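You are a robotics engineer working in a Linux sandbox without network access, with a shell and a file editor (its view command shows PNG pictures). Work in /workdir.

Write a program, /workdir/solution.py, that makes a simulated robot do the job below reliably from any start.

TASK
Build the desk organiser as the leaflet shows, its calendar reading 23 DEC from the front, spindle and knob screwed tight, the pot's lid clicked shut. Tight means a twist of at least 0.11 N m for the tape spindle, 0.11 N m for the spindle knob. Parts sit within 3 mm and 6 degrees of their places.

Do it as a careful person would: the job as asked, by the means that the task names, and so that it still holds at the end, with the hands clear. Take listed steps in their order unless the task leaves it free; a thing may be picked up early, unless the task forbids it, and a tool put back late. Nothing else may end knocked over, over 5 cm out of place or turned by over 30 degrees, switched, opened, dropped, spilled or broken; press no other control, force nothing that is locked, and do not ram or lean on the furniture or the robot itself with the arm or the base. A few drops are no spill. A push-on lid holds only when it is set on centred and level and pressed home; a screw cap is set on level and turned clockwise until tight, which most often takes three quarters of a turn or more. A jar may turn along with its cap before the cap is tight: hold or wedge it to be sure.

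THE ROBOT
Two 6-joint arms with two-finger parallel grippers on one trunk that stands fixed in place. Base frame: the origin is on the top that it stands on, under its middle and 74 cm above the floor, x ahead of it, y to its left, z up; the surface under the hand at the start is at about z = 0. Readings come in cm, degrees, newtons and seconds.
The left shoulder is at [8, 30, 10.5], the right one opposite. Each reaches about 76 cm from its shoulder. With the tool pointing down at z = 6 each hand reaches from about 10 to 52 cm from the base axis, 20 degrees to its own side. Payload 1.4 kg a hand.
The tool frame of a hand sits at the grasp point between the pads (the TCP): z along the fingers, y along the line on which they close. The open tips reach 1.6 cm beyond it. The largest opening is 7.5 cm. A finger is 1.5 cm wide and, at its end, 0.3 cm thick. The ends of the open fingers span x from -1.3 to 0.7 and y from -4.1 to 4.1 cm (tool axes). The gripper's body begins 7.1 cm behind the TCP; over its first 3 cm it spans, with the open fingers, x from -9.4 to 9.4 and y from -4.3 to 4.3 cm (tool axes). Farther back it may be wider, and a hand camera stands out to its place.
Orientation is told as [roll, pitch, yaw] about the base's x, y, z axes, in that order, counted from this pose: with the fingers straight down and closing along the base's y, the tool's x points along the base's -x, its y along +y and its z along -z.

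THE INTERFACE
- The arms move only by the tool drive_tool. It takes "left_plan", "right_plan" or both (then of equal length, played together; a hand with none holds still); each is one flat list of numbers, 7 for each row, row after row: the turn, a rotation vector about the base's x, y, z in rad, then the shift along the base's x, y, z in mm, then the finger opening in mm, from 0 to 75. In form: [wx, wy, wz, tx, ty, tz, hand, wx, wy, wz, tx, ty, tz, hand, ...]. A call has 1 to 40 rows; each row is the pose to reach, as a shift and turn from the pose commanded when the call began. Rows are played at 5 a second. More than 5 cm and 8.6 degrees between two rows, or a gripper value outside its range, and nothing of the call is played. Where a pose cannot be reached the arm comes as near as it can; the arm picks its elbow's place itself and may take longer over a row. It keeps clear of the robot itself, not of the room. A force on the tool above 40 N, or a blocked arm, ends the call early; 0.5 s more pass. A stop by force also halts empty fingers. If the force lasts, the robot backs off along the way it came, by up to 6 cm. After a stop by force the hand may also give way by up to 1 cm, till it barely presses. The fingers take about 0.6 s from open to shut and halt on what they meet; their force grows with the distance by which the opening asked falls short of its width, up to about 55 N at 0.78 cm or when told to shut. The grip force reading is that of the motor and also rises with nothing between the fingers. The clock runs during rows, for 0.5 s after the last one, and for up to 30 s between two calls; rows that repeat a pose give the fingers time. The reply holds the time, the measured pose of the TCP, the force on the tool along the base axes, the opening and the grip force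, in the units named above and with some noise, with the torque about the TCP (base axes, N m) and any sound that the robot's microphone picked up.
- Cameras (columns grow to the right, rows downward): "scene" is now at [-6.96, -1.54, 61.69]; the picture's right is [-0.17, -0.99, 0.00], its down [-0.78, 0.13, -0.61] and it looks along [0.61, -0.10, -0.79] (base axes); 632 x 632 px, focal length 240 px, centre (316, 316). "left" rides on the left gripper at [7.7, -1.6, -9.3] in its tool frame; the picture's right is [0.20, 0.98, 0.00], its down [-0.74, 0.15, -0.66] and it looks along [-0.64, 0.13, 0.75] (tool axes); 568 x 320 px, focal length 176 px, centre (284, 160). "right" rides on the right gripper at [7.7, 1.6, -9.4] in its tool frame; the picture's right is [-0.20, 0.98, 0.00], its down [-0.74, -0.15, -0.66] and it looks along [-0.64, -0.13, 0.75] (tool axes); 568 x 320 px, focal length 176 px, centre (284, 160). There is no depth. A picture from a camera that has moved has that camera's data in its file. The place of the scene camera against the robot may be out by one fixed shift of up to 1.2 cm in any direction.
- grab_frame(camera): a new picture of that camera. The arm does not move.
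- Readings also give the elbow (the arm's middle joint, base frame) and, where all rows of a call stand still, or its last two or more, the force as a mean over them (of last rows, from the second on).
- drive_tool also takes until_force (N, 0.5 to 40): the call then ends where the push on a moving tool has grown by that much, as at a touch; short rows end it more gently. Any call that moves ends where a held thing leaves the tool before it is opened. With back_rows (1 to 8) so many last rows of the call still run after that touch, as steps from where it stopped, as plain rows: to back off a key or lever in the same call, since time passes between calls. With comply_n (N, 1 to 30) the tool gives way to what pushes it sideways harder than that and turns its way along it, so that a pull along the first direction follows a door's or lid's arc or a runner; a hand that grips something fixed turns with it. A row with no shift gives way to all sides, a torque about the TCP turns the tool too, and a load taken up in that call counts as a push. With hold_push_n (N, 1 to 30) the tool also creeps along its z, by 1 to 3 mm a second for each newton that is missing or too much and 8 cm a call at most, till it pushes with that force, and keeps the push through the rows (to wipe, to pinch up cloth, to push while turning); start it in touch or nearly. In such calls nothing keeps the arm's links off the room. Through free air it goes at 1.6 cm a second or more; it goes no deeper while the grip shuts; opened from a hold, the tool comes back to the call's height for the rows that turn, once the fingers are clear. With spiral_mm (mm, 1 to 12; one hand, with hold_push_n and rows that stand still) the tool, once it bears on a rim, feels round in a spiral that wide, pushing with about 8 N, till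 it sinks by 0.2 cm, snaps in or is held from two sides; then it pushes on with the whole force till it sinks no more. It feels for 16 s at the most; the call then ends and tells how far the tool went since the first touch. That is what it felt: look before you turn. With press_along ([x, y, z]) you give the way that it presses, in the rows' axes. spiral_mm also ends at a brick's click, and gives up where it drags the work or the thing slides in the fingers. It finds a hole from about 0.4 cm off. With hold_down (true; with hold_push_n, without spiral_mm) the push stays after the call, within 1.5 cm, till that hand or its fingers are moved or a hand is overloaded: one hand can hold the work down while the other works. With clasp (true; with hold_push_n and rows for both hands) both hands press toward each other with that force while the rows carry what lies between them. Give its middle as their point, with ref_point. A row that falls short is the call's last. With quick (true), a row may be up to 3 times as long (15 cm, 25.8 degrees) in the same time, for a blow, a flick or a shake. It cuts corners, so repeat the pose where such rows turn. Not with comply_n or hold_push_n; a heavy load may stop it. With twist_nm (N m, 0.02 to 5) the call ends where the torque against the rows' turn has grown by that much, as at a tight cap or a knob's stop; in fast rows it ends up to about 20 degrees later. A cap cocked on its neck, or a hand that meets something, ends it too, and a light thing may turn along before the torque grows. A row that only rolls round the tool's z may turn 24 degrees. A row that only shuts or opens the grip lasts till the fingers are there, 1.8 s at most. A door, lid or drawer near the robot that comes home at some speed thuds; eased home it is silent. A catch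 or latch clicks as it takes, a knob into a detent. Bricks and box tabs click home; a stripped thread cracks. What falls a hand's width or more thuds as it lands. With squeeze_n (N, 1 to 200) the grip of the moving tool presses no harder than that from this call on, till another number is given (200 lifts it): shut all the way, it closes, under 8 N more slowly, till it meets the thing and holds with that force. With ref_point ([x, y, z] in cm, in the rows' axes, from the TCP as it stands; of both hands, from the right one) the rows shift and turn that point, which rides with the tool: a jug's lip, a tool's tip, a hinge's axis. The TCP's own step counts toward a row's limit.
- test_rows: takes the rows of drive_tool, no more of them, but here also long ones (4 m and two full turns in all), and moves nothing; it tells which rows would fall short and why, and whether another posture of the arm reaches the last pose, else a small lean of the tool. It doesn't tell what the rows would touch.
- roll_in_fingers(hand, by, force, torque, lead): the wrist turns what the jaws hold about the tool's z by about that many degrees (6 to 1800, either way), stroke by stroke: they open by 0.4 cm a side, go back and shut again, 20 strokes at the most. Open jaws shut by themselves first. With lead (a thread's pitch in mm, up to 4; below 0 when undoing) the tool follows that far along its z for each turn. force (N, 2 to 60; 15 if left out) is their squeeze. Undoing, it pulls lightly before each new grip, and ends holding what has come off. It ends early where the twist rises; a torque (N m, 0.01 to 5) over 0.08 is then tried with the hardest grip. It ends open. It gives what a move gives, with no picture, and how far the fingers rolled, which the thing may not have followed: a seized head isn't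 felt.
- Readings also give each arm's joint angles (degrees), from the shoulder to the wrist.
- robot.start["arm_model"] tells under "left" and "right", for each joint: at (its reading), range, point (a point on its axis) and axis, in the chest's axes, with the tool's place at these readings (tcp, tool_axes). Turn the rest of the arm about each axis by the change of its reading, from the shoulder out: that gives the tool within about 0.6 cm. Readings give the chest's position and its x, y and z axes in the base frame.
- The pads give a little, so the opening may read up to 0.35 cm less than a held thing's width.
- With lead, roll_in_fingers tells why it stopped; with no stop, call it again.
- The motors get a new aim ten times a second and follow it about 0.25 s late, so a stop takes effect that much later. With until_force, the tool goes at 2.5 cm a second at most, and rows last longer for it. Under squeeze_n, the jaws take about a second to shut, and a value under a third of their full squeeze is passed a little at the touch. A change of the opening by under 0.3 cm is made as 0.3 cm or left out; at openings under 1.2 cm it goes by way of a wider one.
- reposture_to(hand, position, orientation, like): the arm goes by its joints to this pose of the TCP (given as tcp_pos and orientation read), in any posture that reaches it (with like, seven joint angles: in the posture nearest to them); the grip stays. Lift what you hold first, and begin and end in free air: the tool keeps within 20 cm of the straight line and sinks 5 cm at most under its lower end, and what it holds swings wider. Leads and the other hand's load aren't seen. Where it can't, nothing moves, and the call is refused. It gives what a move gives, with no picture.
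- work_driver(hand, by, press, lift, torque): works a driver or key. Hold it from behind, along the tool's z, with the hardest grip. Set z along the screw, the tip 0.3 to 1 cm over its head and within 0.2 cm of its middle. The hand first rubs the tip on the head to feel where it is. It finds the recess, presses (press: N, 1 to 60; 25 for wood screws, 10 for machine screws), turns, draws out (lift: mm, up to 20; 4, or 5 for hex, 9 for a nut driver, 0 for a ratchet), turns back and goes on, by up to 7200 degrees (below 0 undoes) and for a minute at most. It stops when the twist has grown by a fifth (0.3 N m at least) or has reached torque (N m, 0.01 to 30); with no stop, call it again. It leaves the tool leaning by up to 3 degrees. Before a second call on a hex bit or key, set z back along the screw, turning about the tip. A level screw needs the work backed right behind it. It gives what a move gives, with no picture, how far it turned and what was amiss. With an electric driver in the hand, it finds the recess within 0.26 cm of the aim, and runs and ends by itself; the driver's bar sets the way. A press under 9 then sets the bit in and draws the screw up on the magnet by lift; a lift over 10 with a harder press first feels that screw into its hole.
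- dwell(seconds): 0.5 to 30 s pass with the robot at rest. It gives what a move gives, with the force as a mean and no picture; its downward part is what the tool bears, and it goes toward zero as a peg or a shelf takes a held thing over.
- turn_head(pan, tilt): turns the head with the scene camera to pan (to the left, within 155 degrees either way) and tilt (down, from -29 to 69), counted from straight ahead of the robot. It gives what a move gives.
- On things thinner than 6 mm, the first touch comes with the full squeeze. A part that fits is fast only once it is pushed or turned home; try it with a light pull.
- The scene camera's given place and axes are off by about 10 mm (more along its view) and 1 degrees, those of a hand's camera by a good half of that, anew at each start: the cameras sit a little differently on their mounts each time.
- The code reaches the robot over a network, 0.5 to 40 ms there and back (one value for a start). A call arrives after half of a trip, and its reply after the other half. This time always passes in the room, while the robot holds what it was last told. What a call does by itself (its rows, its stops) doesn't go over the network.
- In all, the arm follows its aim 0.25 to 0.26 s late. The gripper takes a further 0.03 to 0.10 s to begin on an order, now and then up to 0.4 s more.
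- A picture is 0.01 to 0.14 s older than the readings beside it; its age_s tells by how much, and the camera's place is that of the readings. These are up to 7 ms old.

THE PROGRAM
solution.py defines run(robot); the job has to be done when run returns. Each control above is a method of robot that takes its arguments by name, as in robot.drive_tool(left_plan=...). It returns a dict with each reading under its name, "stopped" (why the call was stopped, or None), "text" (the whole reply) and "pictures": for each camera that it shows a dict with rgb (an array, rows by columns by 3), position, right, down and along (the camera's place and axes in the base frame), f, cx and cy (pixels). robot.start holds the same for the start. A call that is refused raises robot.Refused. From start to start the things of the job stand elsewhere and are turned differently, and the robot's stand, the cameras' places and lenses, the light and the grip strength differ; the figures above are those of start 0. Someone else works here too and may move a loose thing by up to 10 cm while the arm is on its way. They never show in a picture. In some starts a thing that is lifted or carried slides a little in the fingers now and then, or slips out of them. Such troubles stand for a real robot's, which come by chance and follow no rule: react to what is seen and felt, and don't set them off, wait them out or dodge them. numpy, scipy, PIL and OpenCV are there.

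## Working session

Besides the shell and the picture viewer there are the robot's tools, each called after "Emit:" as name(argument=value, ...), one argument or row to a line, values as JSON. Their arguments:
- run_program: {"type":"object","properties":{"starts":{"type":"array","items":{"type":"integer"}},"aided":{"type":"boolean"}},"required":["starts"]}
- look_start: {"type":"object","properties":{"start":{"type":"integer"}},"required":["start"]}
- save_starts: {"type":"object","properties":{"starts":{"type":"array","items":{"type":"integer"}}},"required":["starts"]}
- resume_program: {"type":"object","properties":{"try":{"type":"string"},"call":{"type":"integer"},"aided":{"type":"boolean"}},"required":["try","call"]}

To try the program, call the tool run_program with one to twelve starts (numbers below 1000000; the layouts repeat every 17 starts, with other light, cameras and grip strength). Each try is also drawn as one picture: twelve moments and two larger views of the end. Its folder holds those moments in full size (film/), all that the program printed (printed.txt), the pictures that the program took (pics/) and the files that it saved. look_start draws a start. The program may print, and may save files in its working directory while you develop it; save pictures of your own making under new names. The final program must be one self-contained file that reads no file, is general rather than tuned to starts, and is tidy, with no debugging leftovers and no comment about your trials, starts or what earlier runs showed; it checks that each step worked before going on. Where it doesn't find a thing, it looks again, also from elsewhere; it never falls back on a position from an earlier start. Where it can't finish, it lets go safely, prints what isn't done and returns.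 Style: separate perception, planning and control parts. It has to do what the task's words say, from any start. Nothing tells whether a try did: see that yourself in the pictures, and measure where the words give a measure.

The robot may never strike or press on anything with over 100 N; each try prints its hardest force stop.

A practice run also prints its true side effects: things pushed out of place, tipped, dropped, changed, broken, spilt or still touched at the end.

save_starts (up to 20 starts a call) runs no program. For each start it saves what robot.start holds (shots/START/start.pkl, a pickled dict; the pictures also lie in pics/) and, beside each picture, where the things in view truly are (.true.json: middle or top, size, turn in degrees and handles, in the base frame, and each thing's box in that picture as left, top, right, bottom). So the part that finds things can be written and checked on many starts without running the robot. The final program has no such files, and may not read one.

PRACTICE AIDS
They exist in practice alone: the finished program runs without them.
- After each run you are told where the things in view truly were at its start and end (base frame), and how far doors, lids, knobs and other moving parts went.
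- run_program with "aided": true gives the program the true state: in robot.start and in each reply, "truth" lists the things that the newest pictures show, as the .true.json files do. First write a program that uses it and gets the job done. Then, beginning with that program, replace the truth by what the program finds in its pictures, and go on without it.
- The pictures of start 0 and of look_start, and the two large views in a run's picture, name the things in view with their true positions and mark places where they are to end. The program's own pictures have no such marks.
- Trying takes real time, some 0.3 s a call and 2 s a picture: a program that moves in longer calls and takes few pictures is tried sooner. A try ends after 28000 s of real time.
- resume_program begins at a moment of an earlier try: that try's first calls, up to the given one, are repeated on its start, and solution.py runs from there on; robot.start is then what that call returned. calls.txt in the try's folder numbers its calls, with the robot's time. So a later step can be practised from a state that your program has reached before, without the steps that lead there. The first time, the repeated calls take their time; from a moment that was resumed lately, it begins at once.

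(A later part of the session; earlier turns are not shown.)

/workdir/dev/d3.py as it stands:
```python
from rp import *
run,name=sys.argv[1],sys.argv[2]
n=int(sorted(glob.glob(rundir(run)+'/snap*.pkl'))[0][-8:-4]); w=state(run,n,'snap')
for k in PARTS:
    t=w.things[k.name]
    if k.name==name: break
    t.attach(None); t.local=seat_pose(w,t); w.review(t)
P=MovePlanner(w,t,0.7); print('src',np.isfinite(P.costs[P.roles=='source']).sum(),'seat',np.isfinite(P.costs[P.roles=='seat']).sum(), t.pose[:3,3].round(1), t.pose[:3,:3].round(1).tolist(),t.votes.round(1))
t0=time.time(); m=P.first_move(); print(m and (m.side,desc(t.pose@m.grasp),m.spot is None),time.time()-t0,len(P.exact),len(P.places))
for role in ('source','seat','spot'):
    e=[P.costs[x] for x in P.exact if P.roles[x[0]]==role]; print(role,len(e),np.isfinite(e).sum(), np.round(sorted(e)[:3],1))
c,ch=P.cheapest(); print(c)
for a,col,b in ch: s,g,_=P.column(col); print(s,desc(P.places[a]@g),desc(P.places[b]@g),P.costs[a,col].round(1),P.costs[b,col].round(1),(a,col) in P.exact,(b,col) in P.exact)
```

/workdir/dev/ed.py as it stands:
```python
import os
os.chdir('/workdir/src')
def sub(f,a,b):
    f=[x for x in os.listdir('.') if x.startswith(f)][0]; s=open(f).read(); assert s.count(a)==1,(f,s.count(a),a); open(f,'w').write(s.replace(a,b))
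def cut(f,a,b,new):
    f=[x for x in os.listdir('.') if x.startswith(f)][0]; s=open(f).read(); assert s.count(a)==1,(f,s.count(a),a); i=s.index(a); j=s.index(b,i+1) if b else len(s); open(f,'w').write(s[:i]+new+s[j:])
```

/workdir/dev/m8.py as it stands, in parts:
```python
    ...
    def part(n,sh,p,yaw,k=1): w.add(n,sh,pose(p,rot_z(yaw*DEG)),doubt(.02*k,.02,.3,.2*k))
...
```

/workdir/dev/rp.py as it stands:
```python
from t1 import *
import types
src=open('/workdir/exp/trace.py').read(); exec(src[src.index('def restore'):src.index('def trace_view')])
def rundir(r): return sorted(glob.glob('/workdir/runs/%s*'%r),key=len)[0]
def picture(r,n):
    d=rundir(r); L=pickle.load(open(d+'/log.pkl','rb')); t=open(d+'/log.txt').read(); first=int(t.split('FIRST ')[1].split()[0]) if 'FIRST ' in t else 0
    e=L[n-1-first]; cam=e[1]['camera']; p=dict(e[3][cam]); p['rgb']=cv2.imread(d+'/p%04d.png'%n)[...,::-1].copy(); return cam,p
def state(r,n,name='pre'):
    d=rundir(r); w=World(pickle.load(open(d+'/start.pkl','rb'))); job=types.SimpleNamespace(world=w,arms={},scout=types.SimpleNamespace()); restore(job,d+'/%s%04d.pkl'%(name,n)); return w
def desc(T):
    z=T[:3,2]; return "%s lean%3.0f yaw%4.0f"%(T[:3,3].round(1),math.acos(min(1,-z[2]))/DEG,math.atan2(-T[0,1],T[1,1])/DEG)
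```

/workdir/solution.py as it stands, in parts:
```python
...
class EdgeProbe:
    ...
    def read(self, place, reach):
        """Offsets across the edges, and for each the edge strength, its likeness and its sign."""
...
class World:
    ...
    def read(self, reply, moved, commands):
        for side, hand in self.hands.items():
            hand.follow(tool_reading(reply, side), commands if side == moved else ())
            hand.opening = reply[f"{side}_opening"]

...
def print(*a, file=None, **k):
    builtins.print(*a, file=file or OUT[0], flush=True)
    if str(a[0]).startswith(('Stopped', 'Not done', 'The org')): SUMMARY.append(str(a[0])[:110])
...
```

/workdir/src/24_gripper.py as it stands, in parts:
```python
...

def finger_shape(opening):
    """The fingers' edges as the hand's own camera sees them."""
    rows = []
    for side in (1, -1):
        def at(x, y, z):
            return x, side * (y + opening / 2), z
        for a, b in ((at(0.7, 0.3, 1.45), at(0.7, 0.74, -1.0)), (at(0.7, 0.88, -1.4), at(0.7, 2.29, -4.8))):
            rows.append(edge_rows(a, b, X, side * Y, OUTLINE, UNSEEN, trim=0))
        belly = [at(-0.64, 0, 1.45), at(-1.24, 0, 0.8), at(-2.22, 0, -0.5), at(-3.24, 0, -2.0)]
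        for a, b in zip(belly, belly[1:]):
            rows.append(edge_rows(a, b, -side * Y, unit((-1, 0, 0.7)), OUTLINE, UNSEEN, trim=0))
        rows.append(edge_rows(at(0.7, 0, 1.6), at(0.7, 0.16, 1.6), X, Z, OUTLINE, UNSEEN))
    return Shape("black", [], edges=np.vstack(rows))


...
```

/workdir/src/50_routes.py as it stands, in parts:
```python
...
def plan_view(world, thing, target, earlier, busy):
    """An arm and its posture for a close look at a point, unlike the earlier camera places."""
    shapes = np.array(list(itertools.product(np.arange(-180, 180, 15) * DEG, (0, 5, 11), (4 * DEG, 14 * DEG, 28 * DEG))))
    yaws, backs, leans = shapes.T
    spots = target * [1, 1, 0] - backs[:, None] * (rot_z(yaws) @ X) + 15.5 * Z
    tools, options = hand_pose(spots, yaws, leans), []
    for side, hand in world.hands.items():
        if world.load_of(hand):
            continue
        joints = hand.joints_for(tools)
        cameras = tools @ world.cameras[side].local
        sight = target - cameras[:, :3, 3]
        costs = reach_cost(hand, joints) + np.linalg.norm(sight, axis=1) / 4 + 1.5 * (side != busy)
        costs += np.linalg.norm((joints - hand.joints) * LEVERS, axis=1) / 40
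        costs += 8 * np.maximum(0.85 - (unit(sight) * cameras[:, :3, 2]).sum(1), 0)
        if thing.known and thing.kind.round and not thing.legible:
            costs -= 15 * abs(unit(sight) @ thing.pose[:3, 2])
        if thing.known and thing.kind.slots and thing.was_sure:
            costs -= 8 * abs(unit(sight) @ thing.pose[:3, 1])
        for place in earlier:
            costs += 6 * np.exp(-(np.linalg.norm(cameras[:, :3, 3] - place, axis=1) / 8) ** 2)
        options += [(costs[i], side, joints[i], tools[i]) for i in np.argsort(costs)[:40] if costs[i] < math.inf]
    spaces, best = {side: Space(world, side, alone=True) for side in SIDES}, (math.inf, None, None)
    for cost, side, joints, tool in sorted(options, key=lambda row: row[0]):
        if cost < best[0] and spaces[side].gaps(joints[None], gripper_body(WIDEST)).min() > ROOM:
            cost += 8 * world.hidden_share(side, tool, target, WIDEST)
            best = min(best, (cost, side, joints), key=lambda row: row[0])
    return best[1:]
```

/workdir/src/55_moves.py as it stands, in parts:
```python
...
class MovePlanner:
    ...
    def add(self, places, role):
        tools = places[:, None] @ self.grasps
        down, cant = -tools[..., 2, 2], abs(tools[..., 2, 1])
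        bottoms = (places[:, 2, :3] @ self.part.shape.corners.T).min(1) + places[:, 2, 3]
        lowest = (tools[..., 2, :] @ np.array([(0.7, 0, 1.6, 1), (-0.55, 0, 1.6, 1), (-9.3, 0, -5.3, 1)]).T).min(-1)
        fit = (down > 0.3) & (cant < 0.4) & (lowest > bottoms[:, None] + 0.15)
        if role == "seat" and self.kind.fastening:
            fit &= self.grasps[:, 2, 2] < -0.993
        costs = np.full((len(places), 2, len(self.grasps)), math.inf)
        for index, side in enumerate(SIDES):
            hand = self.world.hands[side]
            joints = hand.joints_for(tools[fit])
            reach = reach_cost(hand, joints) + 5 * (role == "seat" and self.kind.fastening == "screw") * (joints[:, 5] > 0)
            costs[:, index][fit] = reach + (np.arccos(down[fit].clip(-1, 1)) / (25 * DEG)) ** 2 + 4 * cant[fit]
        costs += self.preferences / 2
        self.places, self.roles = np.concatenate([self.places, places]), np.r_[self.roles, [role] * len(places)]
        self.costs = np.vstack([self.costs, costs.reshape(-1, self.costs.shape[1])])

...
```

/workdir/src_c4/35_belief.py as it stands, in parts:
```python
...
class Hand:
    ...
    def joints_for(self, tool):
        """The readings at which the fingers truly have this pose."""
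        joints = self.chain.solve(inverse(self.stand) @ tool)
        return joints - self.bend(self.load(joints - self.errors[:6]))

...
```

```bash
cd /workdir/dev && python3 - <<'EOF'
from ed import *
cut('55','        tools = places[:, None] @ self.grasps','        if role == "seat" and self.kind.fastening:','''        upward = np.einsum("pi,gij->pgj", places[:, 2], self.grasps)
        down, cant = -upward[..., 2], abs(upward[..., 1])
        bottoms = (places[:, 2, :3] @ self.part.shape.corners.T).min(1) + places[:, 2, 3]
        lowest = (upward[..., :3] @ GRIPPER_PROFILE.T).min(-1) + upward[..., 3]
        fit = (down > 0.3) & (cant < 0.4) & (lowest > bottoms[:, None] + 0.15)
''')
sub('55','''        costs = np.full((len(places), 2, len(self.grasps)), math.inf)
''','''        rows, columns = np.nonzero(fit)
        tools = places[rows] @ self.grasps[columns]
        costs = np.full((len(places), 2, len(self.grasps)), math.inf)
''')
sub('55','hand.joints_for(tools[fit])','hand.joints_for(tools)')
sub('24','''

def finger_shape''','''# The corners of the gripper's side view: fingertip, heel and camera.
GRIPPER_PROFILE = np.array([(0.7, 0, 1.6), (-0.55, 0, 1.6), (-9.3, 0, -5.3), (9.9, 0, -7.9)])


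def finger_shape''')
EOF
export OMP_NUM_THREADS=1; python3 d3.py 012_start3 "teal cube" & python3 d3.py 012_start4 "teal cube" > /tmp/a.txt; wait; cat /tmp/a.txt
```

```text
src 53 seat 133 [47.1 20.8  1.8] [[-0.6, 0.0, 0.8], [0.8, -0.0, 0.6], [0.0, 1.0, -0.0]] [ 1.3  0.   4.2  3.6  3.4  5.7  0.   3.3  0.4  0.4 12.5  2.7  2.8  5.   2.8  0.4  0.4  0.5  0.2 -0.2  5.3  2.6  1.6  0.7]
('left', '[47.1 20.8  2.6] lean  0 yaw  35', False) 11.08332633972168 434 1730
source 4 4 [0.1 0.2 0.2]
seat 28 13 [1.  1.  1.1]
spot 402 167 [0.1 0.1 0.1]
28.352327809140945
left [47.1 20.8  2.6] lean  0 yaw  35 [13.   7.   2.6] lean  0 yaw -60 0.2 0.1 True True
right [13.7  5.8  3.2] lean 45 yaw 120 [ 19.  -15.6   3.2] lean 45 yaw  90 4.1 4.5 True True
left [ 18.8 -17.    2.6] lean 15 yaw  -0 [ 29.5 -12.6   4. ] lean 15 yaw -93 0.6 1.0 True True
src 100 seat 139 [45.5 12.7  1.8] [[0.0, -0.3, 1.0], [-0.0, -1.0, -0.3], [1.0, -0.0, -0.0]] [ 0.1  0.8  1.4  2.1  2.1  2.7  0.3  2.1  0.3  0.2  2.8  0.1  1.   1.2  0.9 -0.2 -0.2  0.1  0.3  0.1  5.9  0.4  0.2  0.2]
('left', '[45.5 12.7  2.6] lean  0 yaw  72', False) 4.3904619216918945 106 1730
source 2 2 [0.2 0.2]
seat 18 4 [0.8 1.3 6.9]
spot 86 39 [0.1 0.1 0.1]
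27.587450598284754
left [45.5 12.7  2.6] lean  0 yaw  72 [34.   7.   2.6] lean  0 yaw -60 0.2 0.1 True True
right [32.8  6.3  3.2] lean 45 yaw  30 [42.  -4.   3.2] lean 45 yaw 135 4.1 4.2 True True
right [42.9 -4.9  2.6] lean  8 yaw 135 [ 26.7 -16.8   4. ] lean  7 yaw -89 0.2 0.8 True True
```

```bash
cd /workdir && wc -l src/*.py && cat mk.sh b.sh && ./mk.sh 'CLOCK=2500; MAXSET=12' && python3 -c "import ast;ast.parse(open('solution.py').read());print('ok')"
```

```text
    11 src/00_head.py
   159 src/10_geometry.py
   109 src/20_shapes.py
    44 src/24_gripper.py
   187 src/25_kit.py
   255 src/30_vision.py
   178 src/35_belief.py
   440 src/40_world.py
   172 src/50_routes.py
   187 src/55_moves.py
   140 src/60_arm.py
   416 src/70_job.py
  2298 total
#!/bin/bash
# usage: mk.sh ['python lines appended']  -> development build of solution.py
cd /workdir; ./b.sh src/*.py exp/trace.py; printf '%s\n' "$1" >> solution.py; python3 -m py_compile solution.py
#!/bin/bash
# usage: b.sh files... -> solution.py
cd /workdir; : > solution.py; first=1
for f in "$@"; do [ $first = 1 ] || printf '\n\n' >> solution.py; first=0; cat $f >> solution.py; done
python3 -m py_compile solution.py
ok
```

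```bash
cd /workdir && cat src/70_job.py
```

```text
# ---------------------------------------------------------------------------
# Control: looking round, and handling the parts
# ---------------------------------------------------------------------------

SCREW_SQUEEZE, RUN_DOWN_TWIST, PROOF_TWIST = 32, 0.15, 0.19


class Scout:
    """Takes the pictures. One arm works at a time, while the other waits aside."""

    def __init__(self, robot, world, arms):
        self.robot, self.world, self.arms = robot, world, arms
        self.busy = None

    def use(self, side):
        if self.busy not in (None, side):
            self.arms[self.busy].park()
        self.busy = side
        return self.arms.get(side)

    def take(self, camera, things=None):
        return self.world.see(camera, self.robot.grab_frame(camera=camera)["pictures"][camera], things)

    def look(self, camera):
        view = self.take(camera)
        if self.world.missing():
            self.world.search(view)
        trace_view(self.world, view)
        return view

    def overlook(self):
        self.use(None)
        self.world.search(self.look("scene"))

    def begin(self):
        """Gets the arms out of the way and takes stock of the table."""
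        for side, arm in self.arms.items():
            arm.move(hand_pose(np.r_[arm.hand.pose[:2, 3], 15], 0, 6 * DEG))
            arm.park()
            self.take(side)
        self.overlook()

    def visit(self, thing, target, earlier):
        """Looks at a point from close by, and from elsewhere than before."""
        side, joints = plan_view(self.world, thing, target, earlier, self.busy)
        trace("view", thing.name, target, side)
        if side is None:
            self.world.searched += np.linalg.norm(self.world.ground - target, axis=1) < 6
            earlier.append(target)
            return
        self.use(side).travel(joints, WIDEST)
        self.look(side)
        earlier.append(self.world.cameras[side].pose[:3, 3])

    def watch(self, side, part):
        """Looks how the held part sits in the fingers. A divider shows the hand's camera little but its edge."""
        part.loosen(part.play(inverse(part.local), 0.05, 0.01, 0.3, 1.0))
        if part.kind.slots:
            view = self.take("scene", [self.world.base, part])
            trace_view(self.world, view)
            trace("scene", part.seen == self.world.looks, self.world.base.seen == self.world.looks, difference(part.held, part.local) / [1, 1, 1, DEG, DEG, DEG], seat_error(self.world, part)[0])
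        self.look(side)
        trace("held", part.seen == self.world.looks, self.world.base.seen == self.world.looks, difference(part.held, part.local) / [1, 1, 1, DEG, DEG, DEG], seat_error(self.world, part)[0])

    def examine(self, part):
        """Measures a part anew, from several sides."""
        part.unsettle()
        earlier = []
        while part.known and len(earlier) < 3:
            self.visit(part, part.pose[:3, 3], earlier)
        self.locate(part)

    def locate(self, part):
        """Looks round until the things have been made out, this part above all."""
        world, earlier = self.world, collections.defaultdict(list)
        for _ in range(24):
            thing, target = next_sight(world, part, self.busy)
            if thing is None:
                return
            self.visit(thing, target, earlier[thing])
            if len(earlier[thing]) % 3 == 0:
                thing.doubted()
                if not thing.known:
                    self.overlook()
        if not (world.base.known and part.known and part.sure and part.legible):
            raise Setback(f"the {part.name if world.base.known else 'base'} was not found")


class Seating:
    """Brings a held part down into its seat by feel. It goes in by one corner, which is slid to the
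    well's wall before the rest is let down. Where it meets a rim, it is rubbed into the opening."""

    def __init__(self, scout, part, move, tipping, direction):
        self.scout, self.world, self.arm = scout, scout.world, scout.arms[move.side]
        self.part, self.spin, self.bite = part, move.spin, tipping.bite
        self.toward = np.r_[direction, 0.0]
        self.inset = -self.toward * np.r_[tipping.inset, 0]
        self.tilt = rot(np.cross(Z, self.toward * np.r_[tipping.lean, 0] * DEG))
        corners = apply(self.spin, part.shape.corners)
        self.corner = corners[(corners @ self.tilt[2]).argmin()]

    def place(self, height, shift=0 * Z, tilt=UPRIGHT):
        """The part's pose with its leading corner at a height over the seat."""
        return seat_pose(self.world, self.part) @ shifted(turned(self.spin, tilt, self.corner), shift + height * Z)

    def over_opening(self, height):
        along = self.tilt @ Z * [1, 1, 0] * max(height - self.part.kind.entry - 0.5, 0)
        return self.place(height, self.inset + along, self.tilt)

    def tool(self, place):
        return place @ inverse(self.part.local)

    def merit(self, space):
        """How much room the joints and the gripper have on the way in; zero where there is too little."""
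        entry, hand = self.part.kind.entry, self.arm.hand
        places = [self.over_opening(entry + 2.0), self.over_opening(entry + 0.2), self.place(entry + 0.2, 0 * Z, self.tilt)]
        joints = hand.joints_for(self.tool(np.array(places)))
        gaps = space.gaps(joints, loaded_body(hand.opening, self.part, self.part.local)).min(0)
        margin = hand.chain.margin(joints).min()
        if margin < DEG or gaps.min() < 0.05:
            return 0.0
        return min(margin / (6 * DEG), 1) * np.minimum(gaps + 0.3, 1).prod()

    def height(self):
        """How far the part's lowest point has yet to go."""
        local = inverse(seat_pose(self.world, self.part)) @ self.part.pose
        return apply(local, self.part.shape.corners)[:, 2].min() - self.corner[2]

    def lower(self, place, aim, enough, speed, sweep):
        """Lowers the part through the poses that place gives for its heights; tells whether it got far enough."""
        axes = self.world.base.pose[:3, :3]
        self.arm.glide(self.tool(place(aim)), speed)
        trace("probe", enough, np.r_[seat_error(self.world, self.part)[0][:2], self.height()])
        for side in (1, -1):
            if self.height() > enough:
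                lightly = self.tool(place(max(aim, self.height() - 0.25)))
                self.arm.rub(lightly, sweep * axes[:, 1], side * 0.2 * axes[:, 0])
                self.arm.glide(self.tool(place(aim)), speed)
                trace("rubbed", np.r_[seat_error(self.world, self.part)[0][:2], self.height()])
        return self.height() <= enough

    def attempt(self, push):
        """One try from above; push is how far the corner is aimed beyond the wall."""
        arm, part, entry, proud = self.arm, self.part, self.part.kind.entry, self.part.kind.proud
        trace("lead", self.toward)
        arm.move(self.tool(self.over_opening(entry + 0.5)), 0.8)
        self.scout.watch(arm.side, part)
        arm.settle(self.tool(self.over_opening(entry + 0.4)), 0.07, apply(part.local, self.corner[2] * Z), 0.3)
        depth, enough = max(entry - 0.6, proud - 0.15), max(entry - 0.55 * self.bite, proud + 0.2)
        down = self.lower(self.over_opening, depth, enough, 0.15, 0.35)
        if down and self.toward.any():
            arm.glide(self.tool(self.place(depth, push * self.toward, self.tilt)), 0.2)
            arm.glide(self.tool(self.place(depth, push * self.toward)), 0.15)
            trace("slid", np.r_[seat_error(self.world, self.part)[0][:2], self.height()])
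        home = proud + np.clip(entry - proud - 0.3, 0.25, 0.35)
        if down and (depth > proud or self.toward.any()):
            down = self.lower(self.place, proud - 0.15, home - 0.05, 0.3, 0.25)
        arm.hand.strain()
        self.scout.watch(arm.side, part)
        trace("down", down, np.r_[seat_error(self.world, self.part)[0][:2], self.height()])
        if down and seat_error(self.world, part)[0][2] < home + 0.03:
            return True
        part.loosen(part.play(inverse(part.local), 0.12, 0.01, 0.3, 1.5))
        arm.move(shifted(arm.hand.pose, (entry + 0.3 - self.height()) * Z), 0.5)
        return False


class Fitter:
    """Picks parts up, puts them down and fastens them, and checks each of these steps."""

    def __init__(self, world, scout):
        self.world, self.scout = world, scout

    def grip(self, part, move):
        arm, planned = self.scout.use(move.side), part.pose
        tool = planned @ move.grasp
        lift = way_out_length(part, planned, tool) * way_out(tool)
        arm.travel(arm.hand.joints_for(shifted(tool, lift)), move.opening)
        scene = {thing: thing.pose[:3, 3] for thing in self.world.known()}
        self.scout.look(arm.side)
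        shift = difference(planned, part.pose)
        trace("pick", part.name, "seen", part.seen == self.world.looks, shift[:3], shift[3:] / DEG)
        if norm(shift[3:]) > 15 * DEG or any(not t.known or norm(t.pose[:3, 3] - at) > 1.2 for t, at in scene.items()):
            raise Setback("something has moved")
        if part.seen != self.world.looks:
            part.sure = False
            raise Setback(f"the {part.name} was not made out")
        tool = part.pose @ move.grasp
        arm.settle(shifted(tool, lift), 0.3)
        arm.move(shifted(tool, 0.1 * Z), 1.0)
        arm.settle(tool, 0.15)
        arm.grip(part.kind.squeeze)
        trace("gripped", arm.hand.opening, move.width)
        if not -0.5 < arm.hand.opening - move.width < 0.3:
            arm.withdraw(part, move.opening)
            part.unsettle()
            raise Setback(f"the fingers missed the {part.name}")
        return arm

    def pick(self, part, move):
        arm = self.grip(part, move)
        self.world.grasped(part, arm.hand, move.grasp)
        trace("grasped", setattr(part, "held", part.local))
        arm.snapped = False
        arm.move(shifted(arm.hand.pose, 2.5 * Z), 0.8)

    def carry(self, part, move, goal):
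        """Brings the held part to a pose in the air; the plan must still hold when it is there."""
        arm = self.scout.use(move.side)
        arm.travel(arm.hand.joints_for(goal @ inverse(part.local)))
        scene = {thing: thing.pose[:3, 3] for thing in self.world.known() if thing is not part}
        self.scout.watch(arm.side, part)
        if self.world.base.misses:
            self.scout.watch(arm.side, part)
        if any(not thing.known or norm(thing.pose[:3, 3] - at) > 1.2 for thing, at in scene.items()):
            raise Setback("something has moved")
        slide = difference(move.grasp, inverse(part.local))
        if norm(slide[:3]) > 0.45 or norm(slide[3:]) > 6 * DEG:
            raise Setback(f"the {part.name} has slid in the fingers")
        return arm

    def let_go(self, arm, part, opening, seated=False):
        arm.ease()
        if seated:
            self.world.lodge(part)
        else:
            part.detach()
            part.loosen(part.play(np.eye(4), 0.08, 0.08, 1.0, 1.0))
        arm.withdraw(part, opening)
        self.scout.look(arm.side)
        part.sure = part.seen == self.world.looks
        trace("released", part.sure, seat_error(self.world, part)[0], seat_error(self.world, part)[1] / DEG)

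    def set_down(self, part, move):
        arm = self.carry(part, move, shifted(move.spot, 2 * Z))
        arm.move(shifted(move.spot, 0.4 * Z) @ inverse(part.local), 0.8)
        arm.glide(shifted(move.spot, -0.1 * Z) @ inverse(part.local), 0.2)
        self.let_go(arm, part, move.opening)

    def put_back(self, part):
        """Returns a held part to where it was taken; failing that, lowers it where it is."""
        side = next(side for side in SIDES if self.world.hands[side] is part.holder)
        move = Move(side, inverse(part.local), part.held_width, part.held_width + 2 * PICK_GAP, None, part.origin)
        try:
            self.set_down(part, move)
        except Setback:
            if part.holder:
                arm, height = self.scout.arms[side], apply(part.pose, part.shape.corners)[:, 2].min()
                arm.glide(shifted(arm.hand.pose, -height * Z), 0.5, math.pi, until_force=12)
                self.let_go(arm, part, move.opening)

    def seatings(self, part, move):
        """The ways to bring the held part into its seat, the roomiest first."""
        space, tipping = Space(self.world, move.side, part, alone=True), part.kind.tipping
        ways = [Seating(self.scout, part, move, tipping, direction) for direction in tipping.directions]
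        merits = np.array([way.merit(space) / (1 + rank / 6) for rank, way in enumerate(ways)])
        trace("merits", merits)
        return [ways[i] for i in np.argsort(-merits)[:3] if merits[i]] or [Seating(self.scout, part, move, LEVEL, (0, 0))]

    def insert(self, part, move):
        """Sets the held part into its well or on its stud."""
        ways, above = self.seatings(part, move), part.kind.entry + 2.0
        arm = self.carry(part, move, ways[0].over_opening(above))
        for way, push in zip(itertools.cycle(ways), (0.3, 0.4, 0.3, 0.6)):
            if way.attempt(push):
                return arm
        arm.move(way.tool(way.over_opening(above)), 0.8)
        raise Setback(f"the {part.name} did not go in")

    def stroke(self, arm, part, grasp, proof):
        """Turns the gripped part clockwise; tells whether the twist rose, and how far it went."""
        before, path = arm.hand.pose, screw_stroke(self.world, arm.side, part, grasp, -1)
        if proof:
            free = arm.play(path[:13], 3.0, 4 * DEG, twist_nm=PROOF_TWIST)
        else:
            free = arm.play(path, 3.0, 8 * DEG, twist_nm=RUN_DOWN_TWIST)
        angle = -yaw_of(arm.hand.pose @ inverse(before)) % (2 * math.pi)
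        angle = angle if angle < 300 * DEG else 0.0
        part.local = shifted(part.local, -PITCH * angle / (2 * math.pi) * Z)
        part.loosen(doubt(0.01, 0.04, 0.1, 0))
        self.world.base.loosen(doubt(0.1, 0, 0, 0.6))
        trace("turned", angle / DEG, free, arm.hand.joints[5] / DEG)
        return not free

    def screw(self, arm, part, move):
        """Runs the gripped part down its stud, stroke by stroke, and proves it with a harder twist."""
        world, opening = self.world, move.opening
        arm.ease()
        grasp, proof = inverse(part.pose) @ arm.hand.pose, False
        world.lodge(part)
        for _ in range(16):
            stiff = self.stroke(arm, part, grasp, proof)
            if proof and stiff:
                part.fastened = True
                break
            grasp, proof, arm.opening = move.grasp, stiff, opening
            back = screw_stroke(world, arm.side, part, grasp, 1)
            arm.play(back[:14] if proof else back, 4.0, 24 * DEG, pause=True, quick=True)
            arm.relax()
            self.scout.look(arm.side)
            trace("stroke", part.seen == world.looks, seat_error(world, part)[0], world.base.pose[:3, 3], yaw_of(world.base.pose) / DEG)
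            arm.grip(SCREW_SQUEEZE)
            if abs(arm.hand.opening - move.width) > 0.4:
                part.unsettle()
                break
        arm.withdraw(part, opening)
        self.scout.look(arm.side)
        shift, angle = seat_error(self.world, part)
        trace("screwed", part.seen == world.looks, shift, angle / DEG)

    def click(self, arm, part, move):
        """Presses the gripped lid down until it is heard to snap home."""
        arm.grip(FIRM)
        for depth in (2.5, 4.0):
            if not arm.snapped:
                arm.press(arm.hand.pose, depth, 32)
        part.fastened = arm.snapped
        self.let_go(arm, part, move.opening, True)

    def advance(self, part):
        """Takes the part one step nearer to being in its seat and fast."""
        world, fasten = self.world, self.screw if part.kind.fastening == "screw" else self.click
        self.scout.locate(part)
        world.review(part)
        if not (part.holder or part.seated) and norm(seat_error(world, part)[0]) < 1.5:
            self.scout.examine(part)
            world.review(part)
        if part.done:
            return
        move = plan_move(world, part)
        if move is None:
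            raise Setback(f"there is no way to take the {part.name} to its place")
        trace_move(self, part, move)
        if part.seated:
            return fasten(self.grip(part, move), part, move)
        if not part.holder:
            self.pick(part, move)
        if move.spot is not None:
            self.set_down(part, move)
        elif part.kind.fastening:
            fasten(self.insert(part, move), part, move)
        else:
            self.let_go(self.insert(part, move), part, move.width + 2 * RELEASE_GAP, True)


# ---------------------------------------------------------------------------
# The job
# ---------------------------------------------------------------------------

ROUNDS_A_PART = 12


class Job:
    def __init__(self, robot):
        self.world = World(robot.start)
        self.arms = {side: Arm(robot, self.world, side) for side in SIDES}
        self.scout = Scout(robot, self.world, self.arms)
        self.fitter = Fitter(self.world, self.scout)
        self.parts = [self.world.things[kind.name] for kind in PARTS]
        self.rounds = collections.Counter()

    def next_part(self):
        """The part in hand, else the first one in the leaflet's order that is not done."""
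        return min((part for part in self.parts if not part.done), key=lambda part: not part.holder, default=None)

    def install(self, part):
        """Works on one part until it has been seen to sit in its place."""
        trouble = None
        while self.rounds[part] < ROUNDS_A_PART:
            self.rounds[part] += 1
            try:
                self.fitter.advance(part)
            except Setback as setback:
                trouble = setback
                trace("SETBACK", setback)
            else:
                if part.done:
                    self.world.review(part)
            if part.done:
                return
        raise Setback(f"the {part.name} could not be fitted" + (f": {trouble}" if trouble else ""))

    def inspect(self):
        """Looks over the organiser once more, and checks each part's seat."""
        earlier = []
        for x in (-10, 0, 10):
            self.scout.visit(self.world.base, apply(self.world.base.pose, (x, 0, 4)), earlier)
        for part in self.parts:
            if part.known:
                self.world.review(part)
                trace("final", part.name, part.seen > self.world.looks - 3, seat_error(self.world, part)[0], seat_error(self.world, part)[1] / DEG)

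    def assemble(self):
        while self.next_part():
            self.install(self.next_part())
            if not self.next_part():
                self.inspect()

    def finish(self):
        """Empties the hands and takes them away."""
        for part in self.parts:
            if part.holder:
                self.fitter.put_back(part)
        self.scout.use(None)


def run(robot):
    job = Job(robot)
    for stage in ((job.scout.begin, job.assemble), (job.finish,)):
        try:
            for step in stage:
                step()
        except (Setback, robot.Refused) as trouble:
            print(f"Stopped: {trouble}.")
    undone = [part.name for part in job.parts if not part.done]
    print(f"Not done: {', '.join(undone)}." if undone else "The organiser is built.")
```

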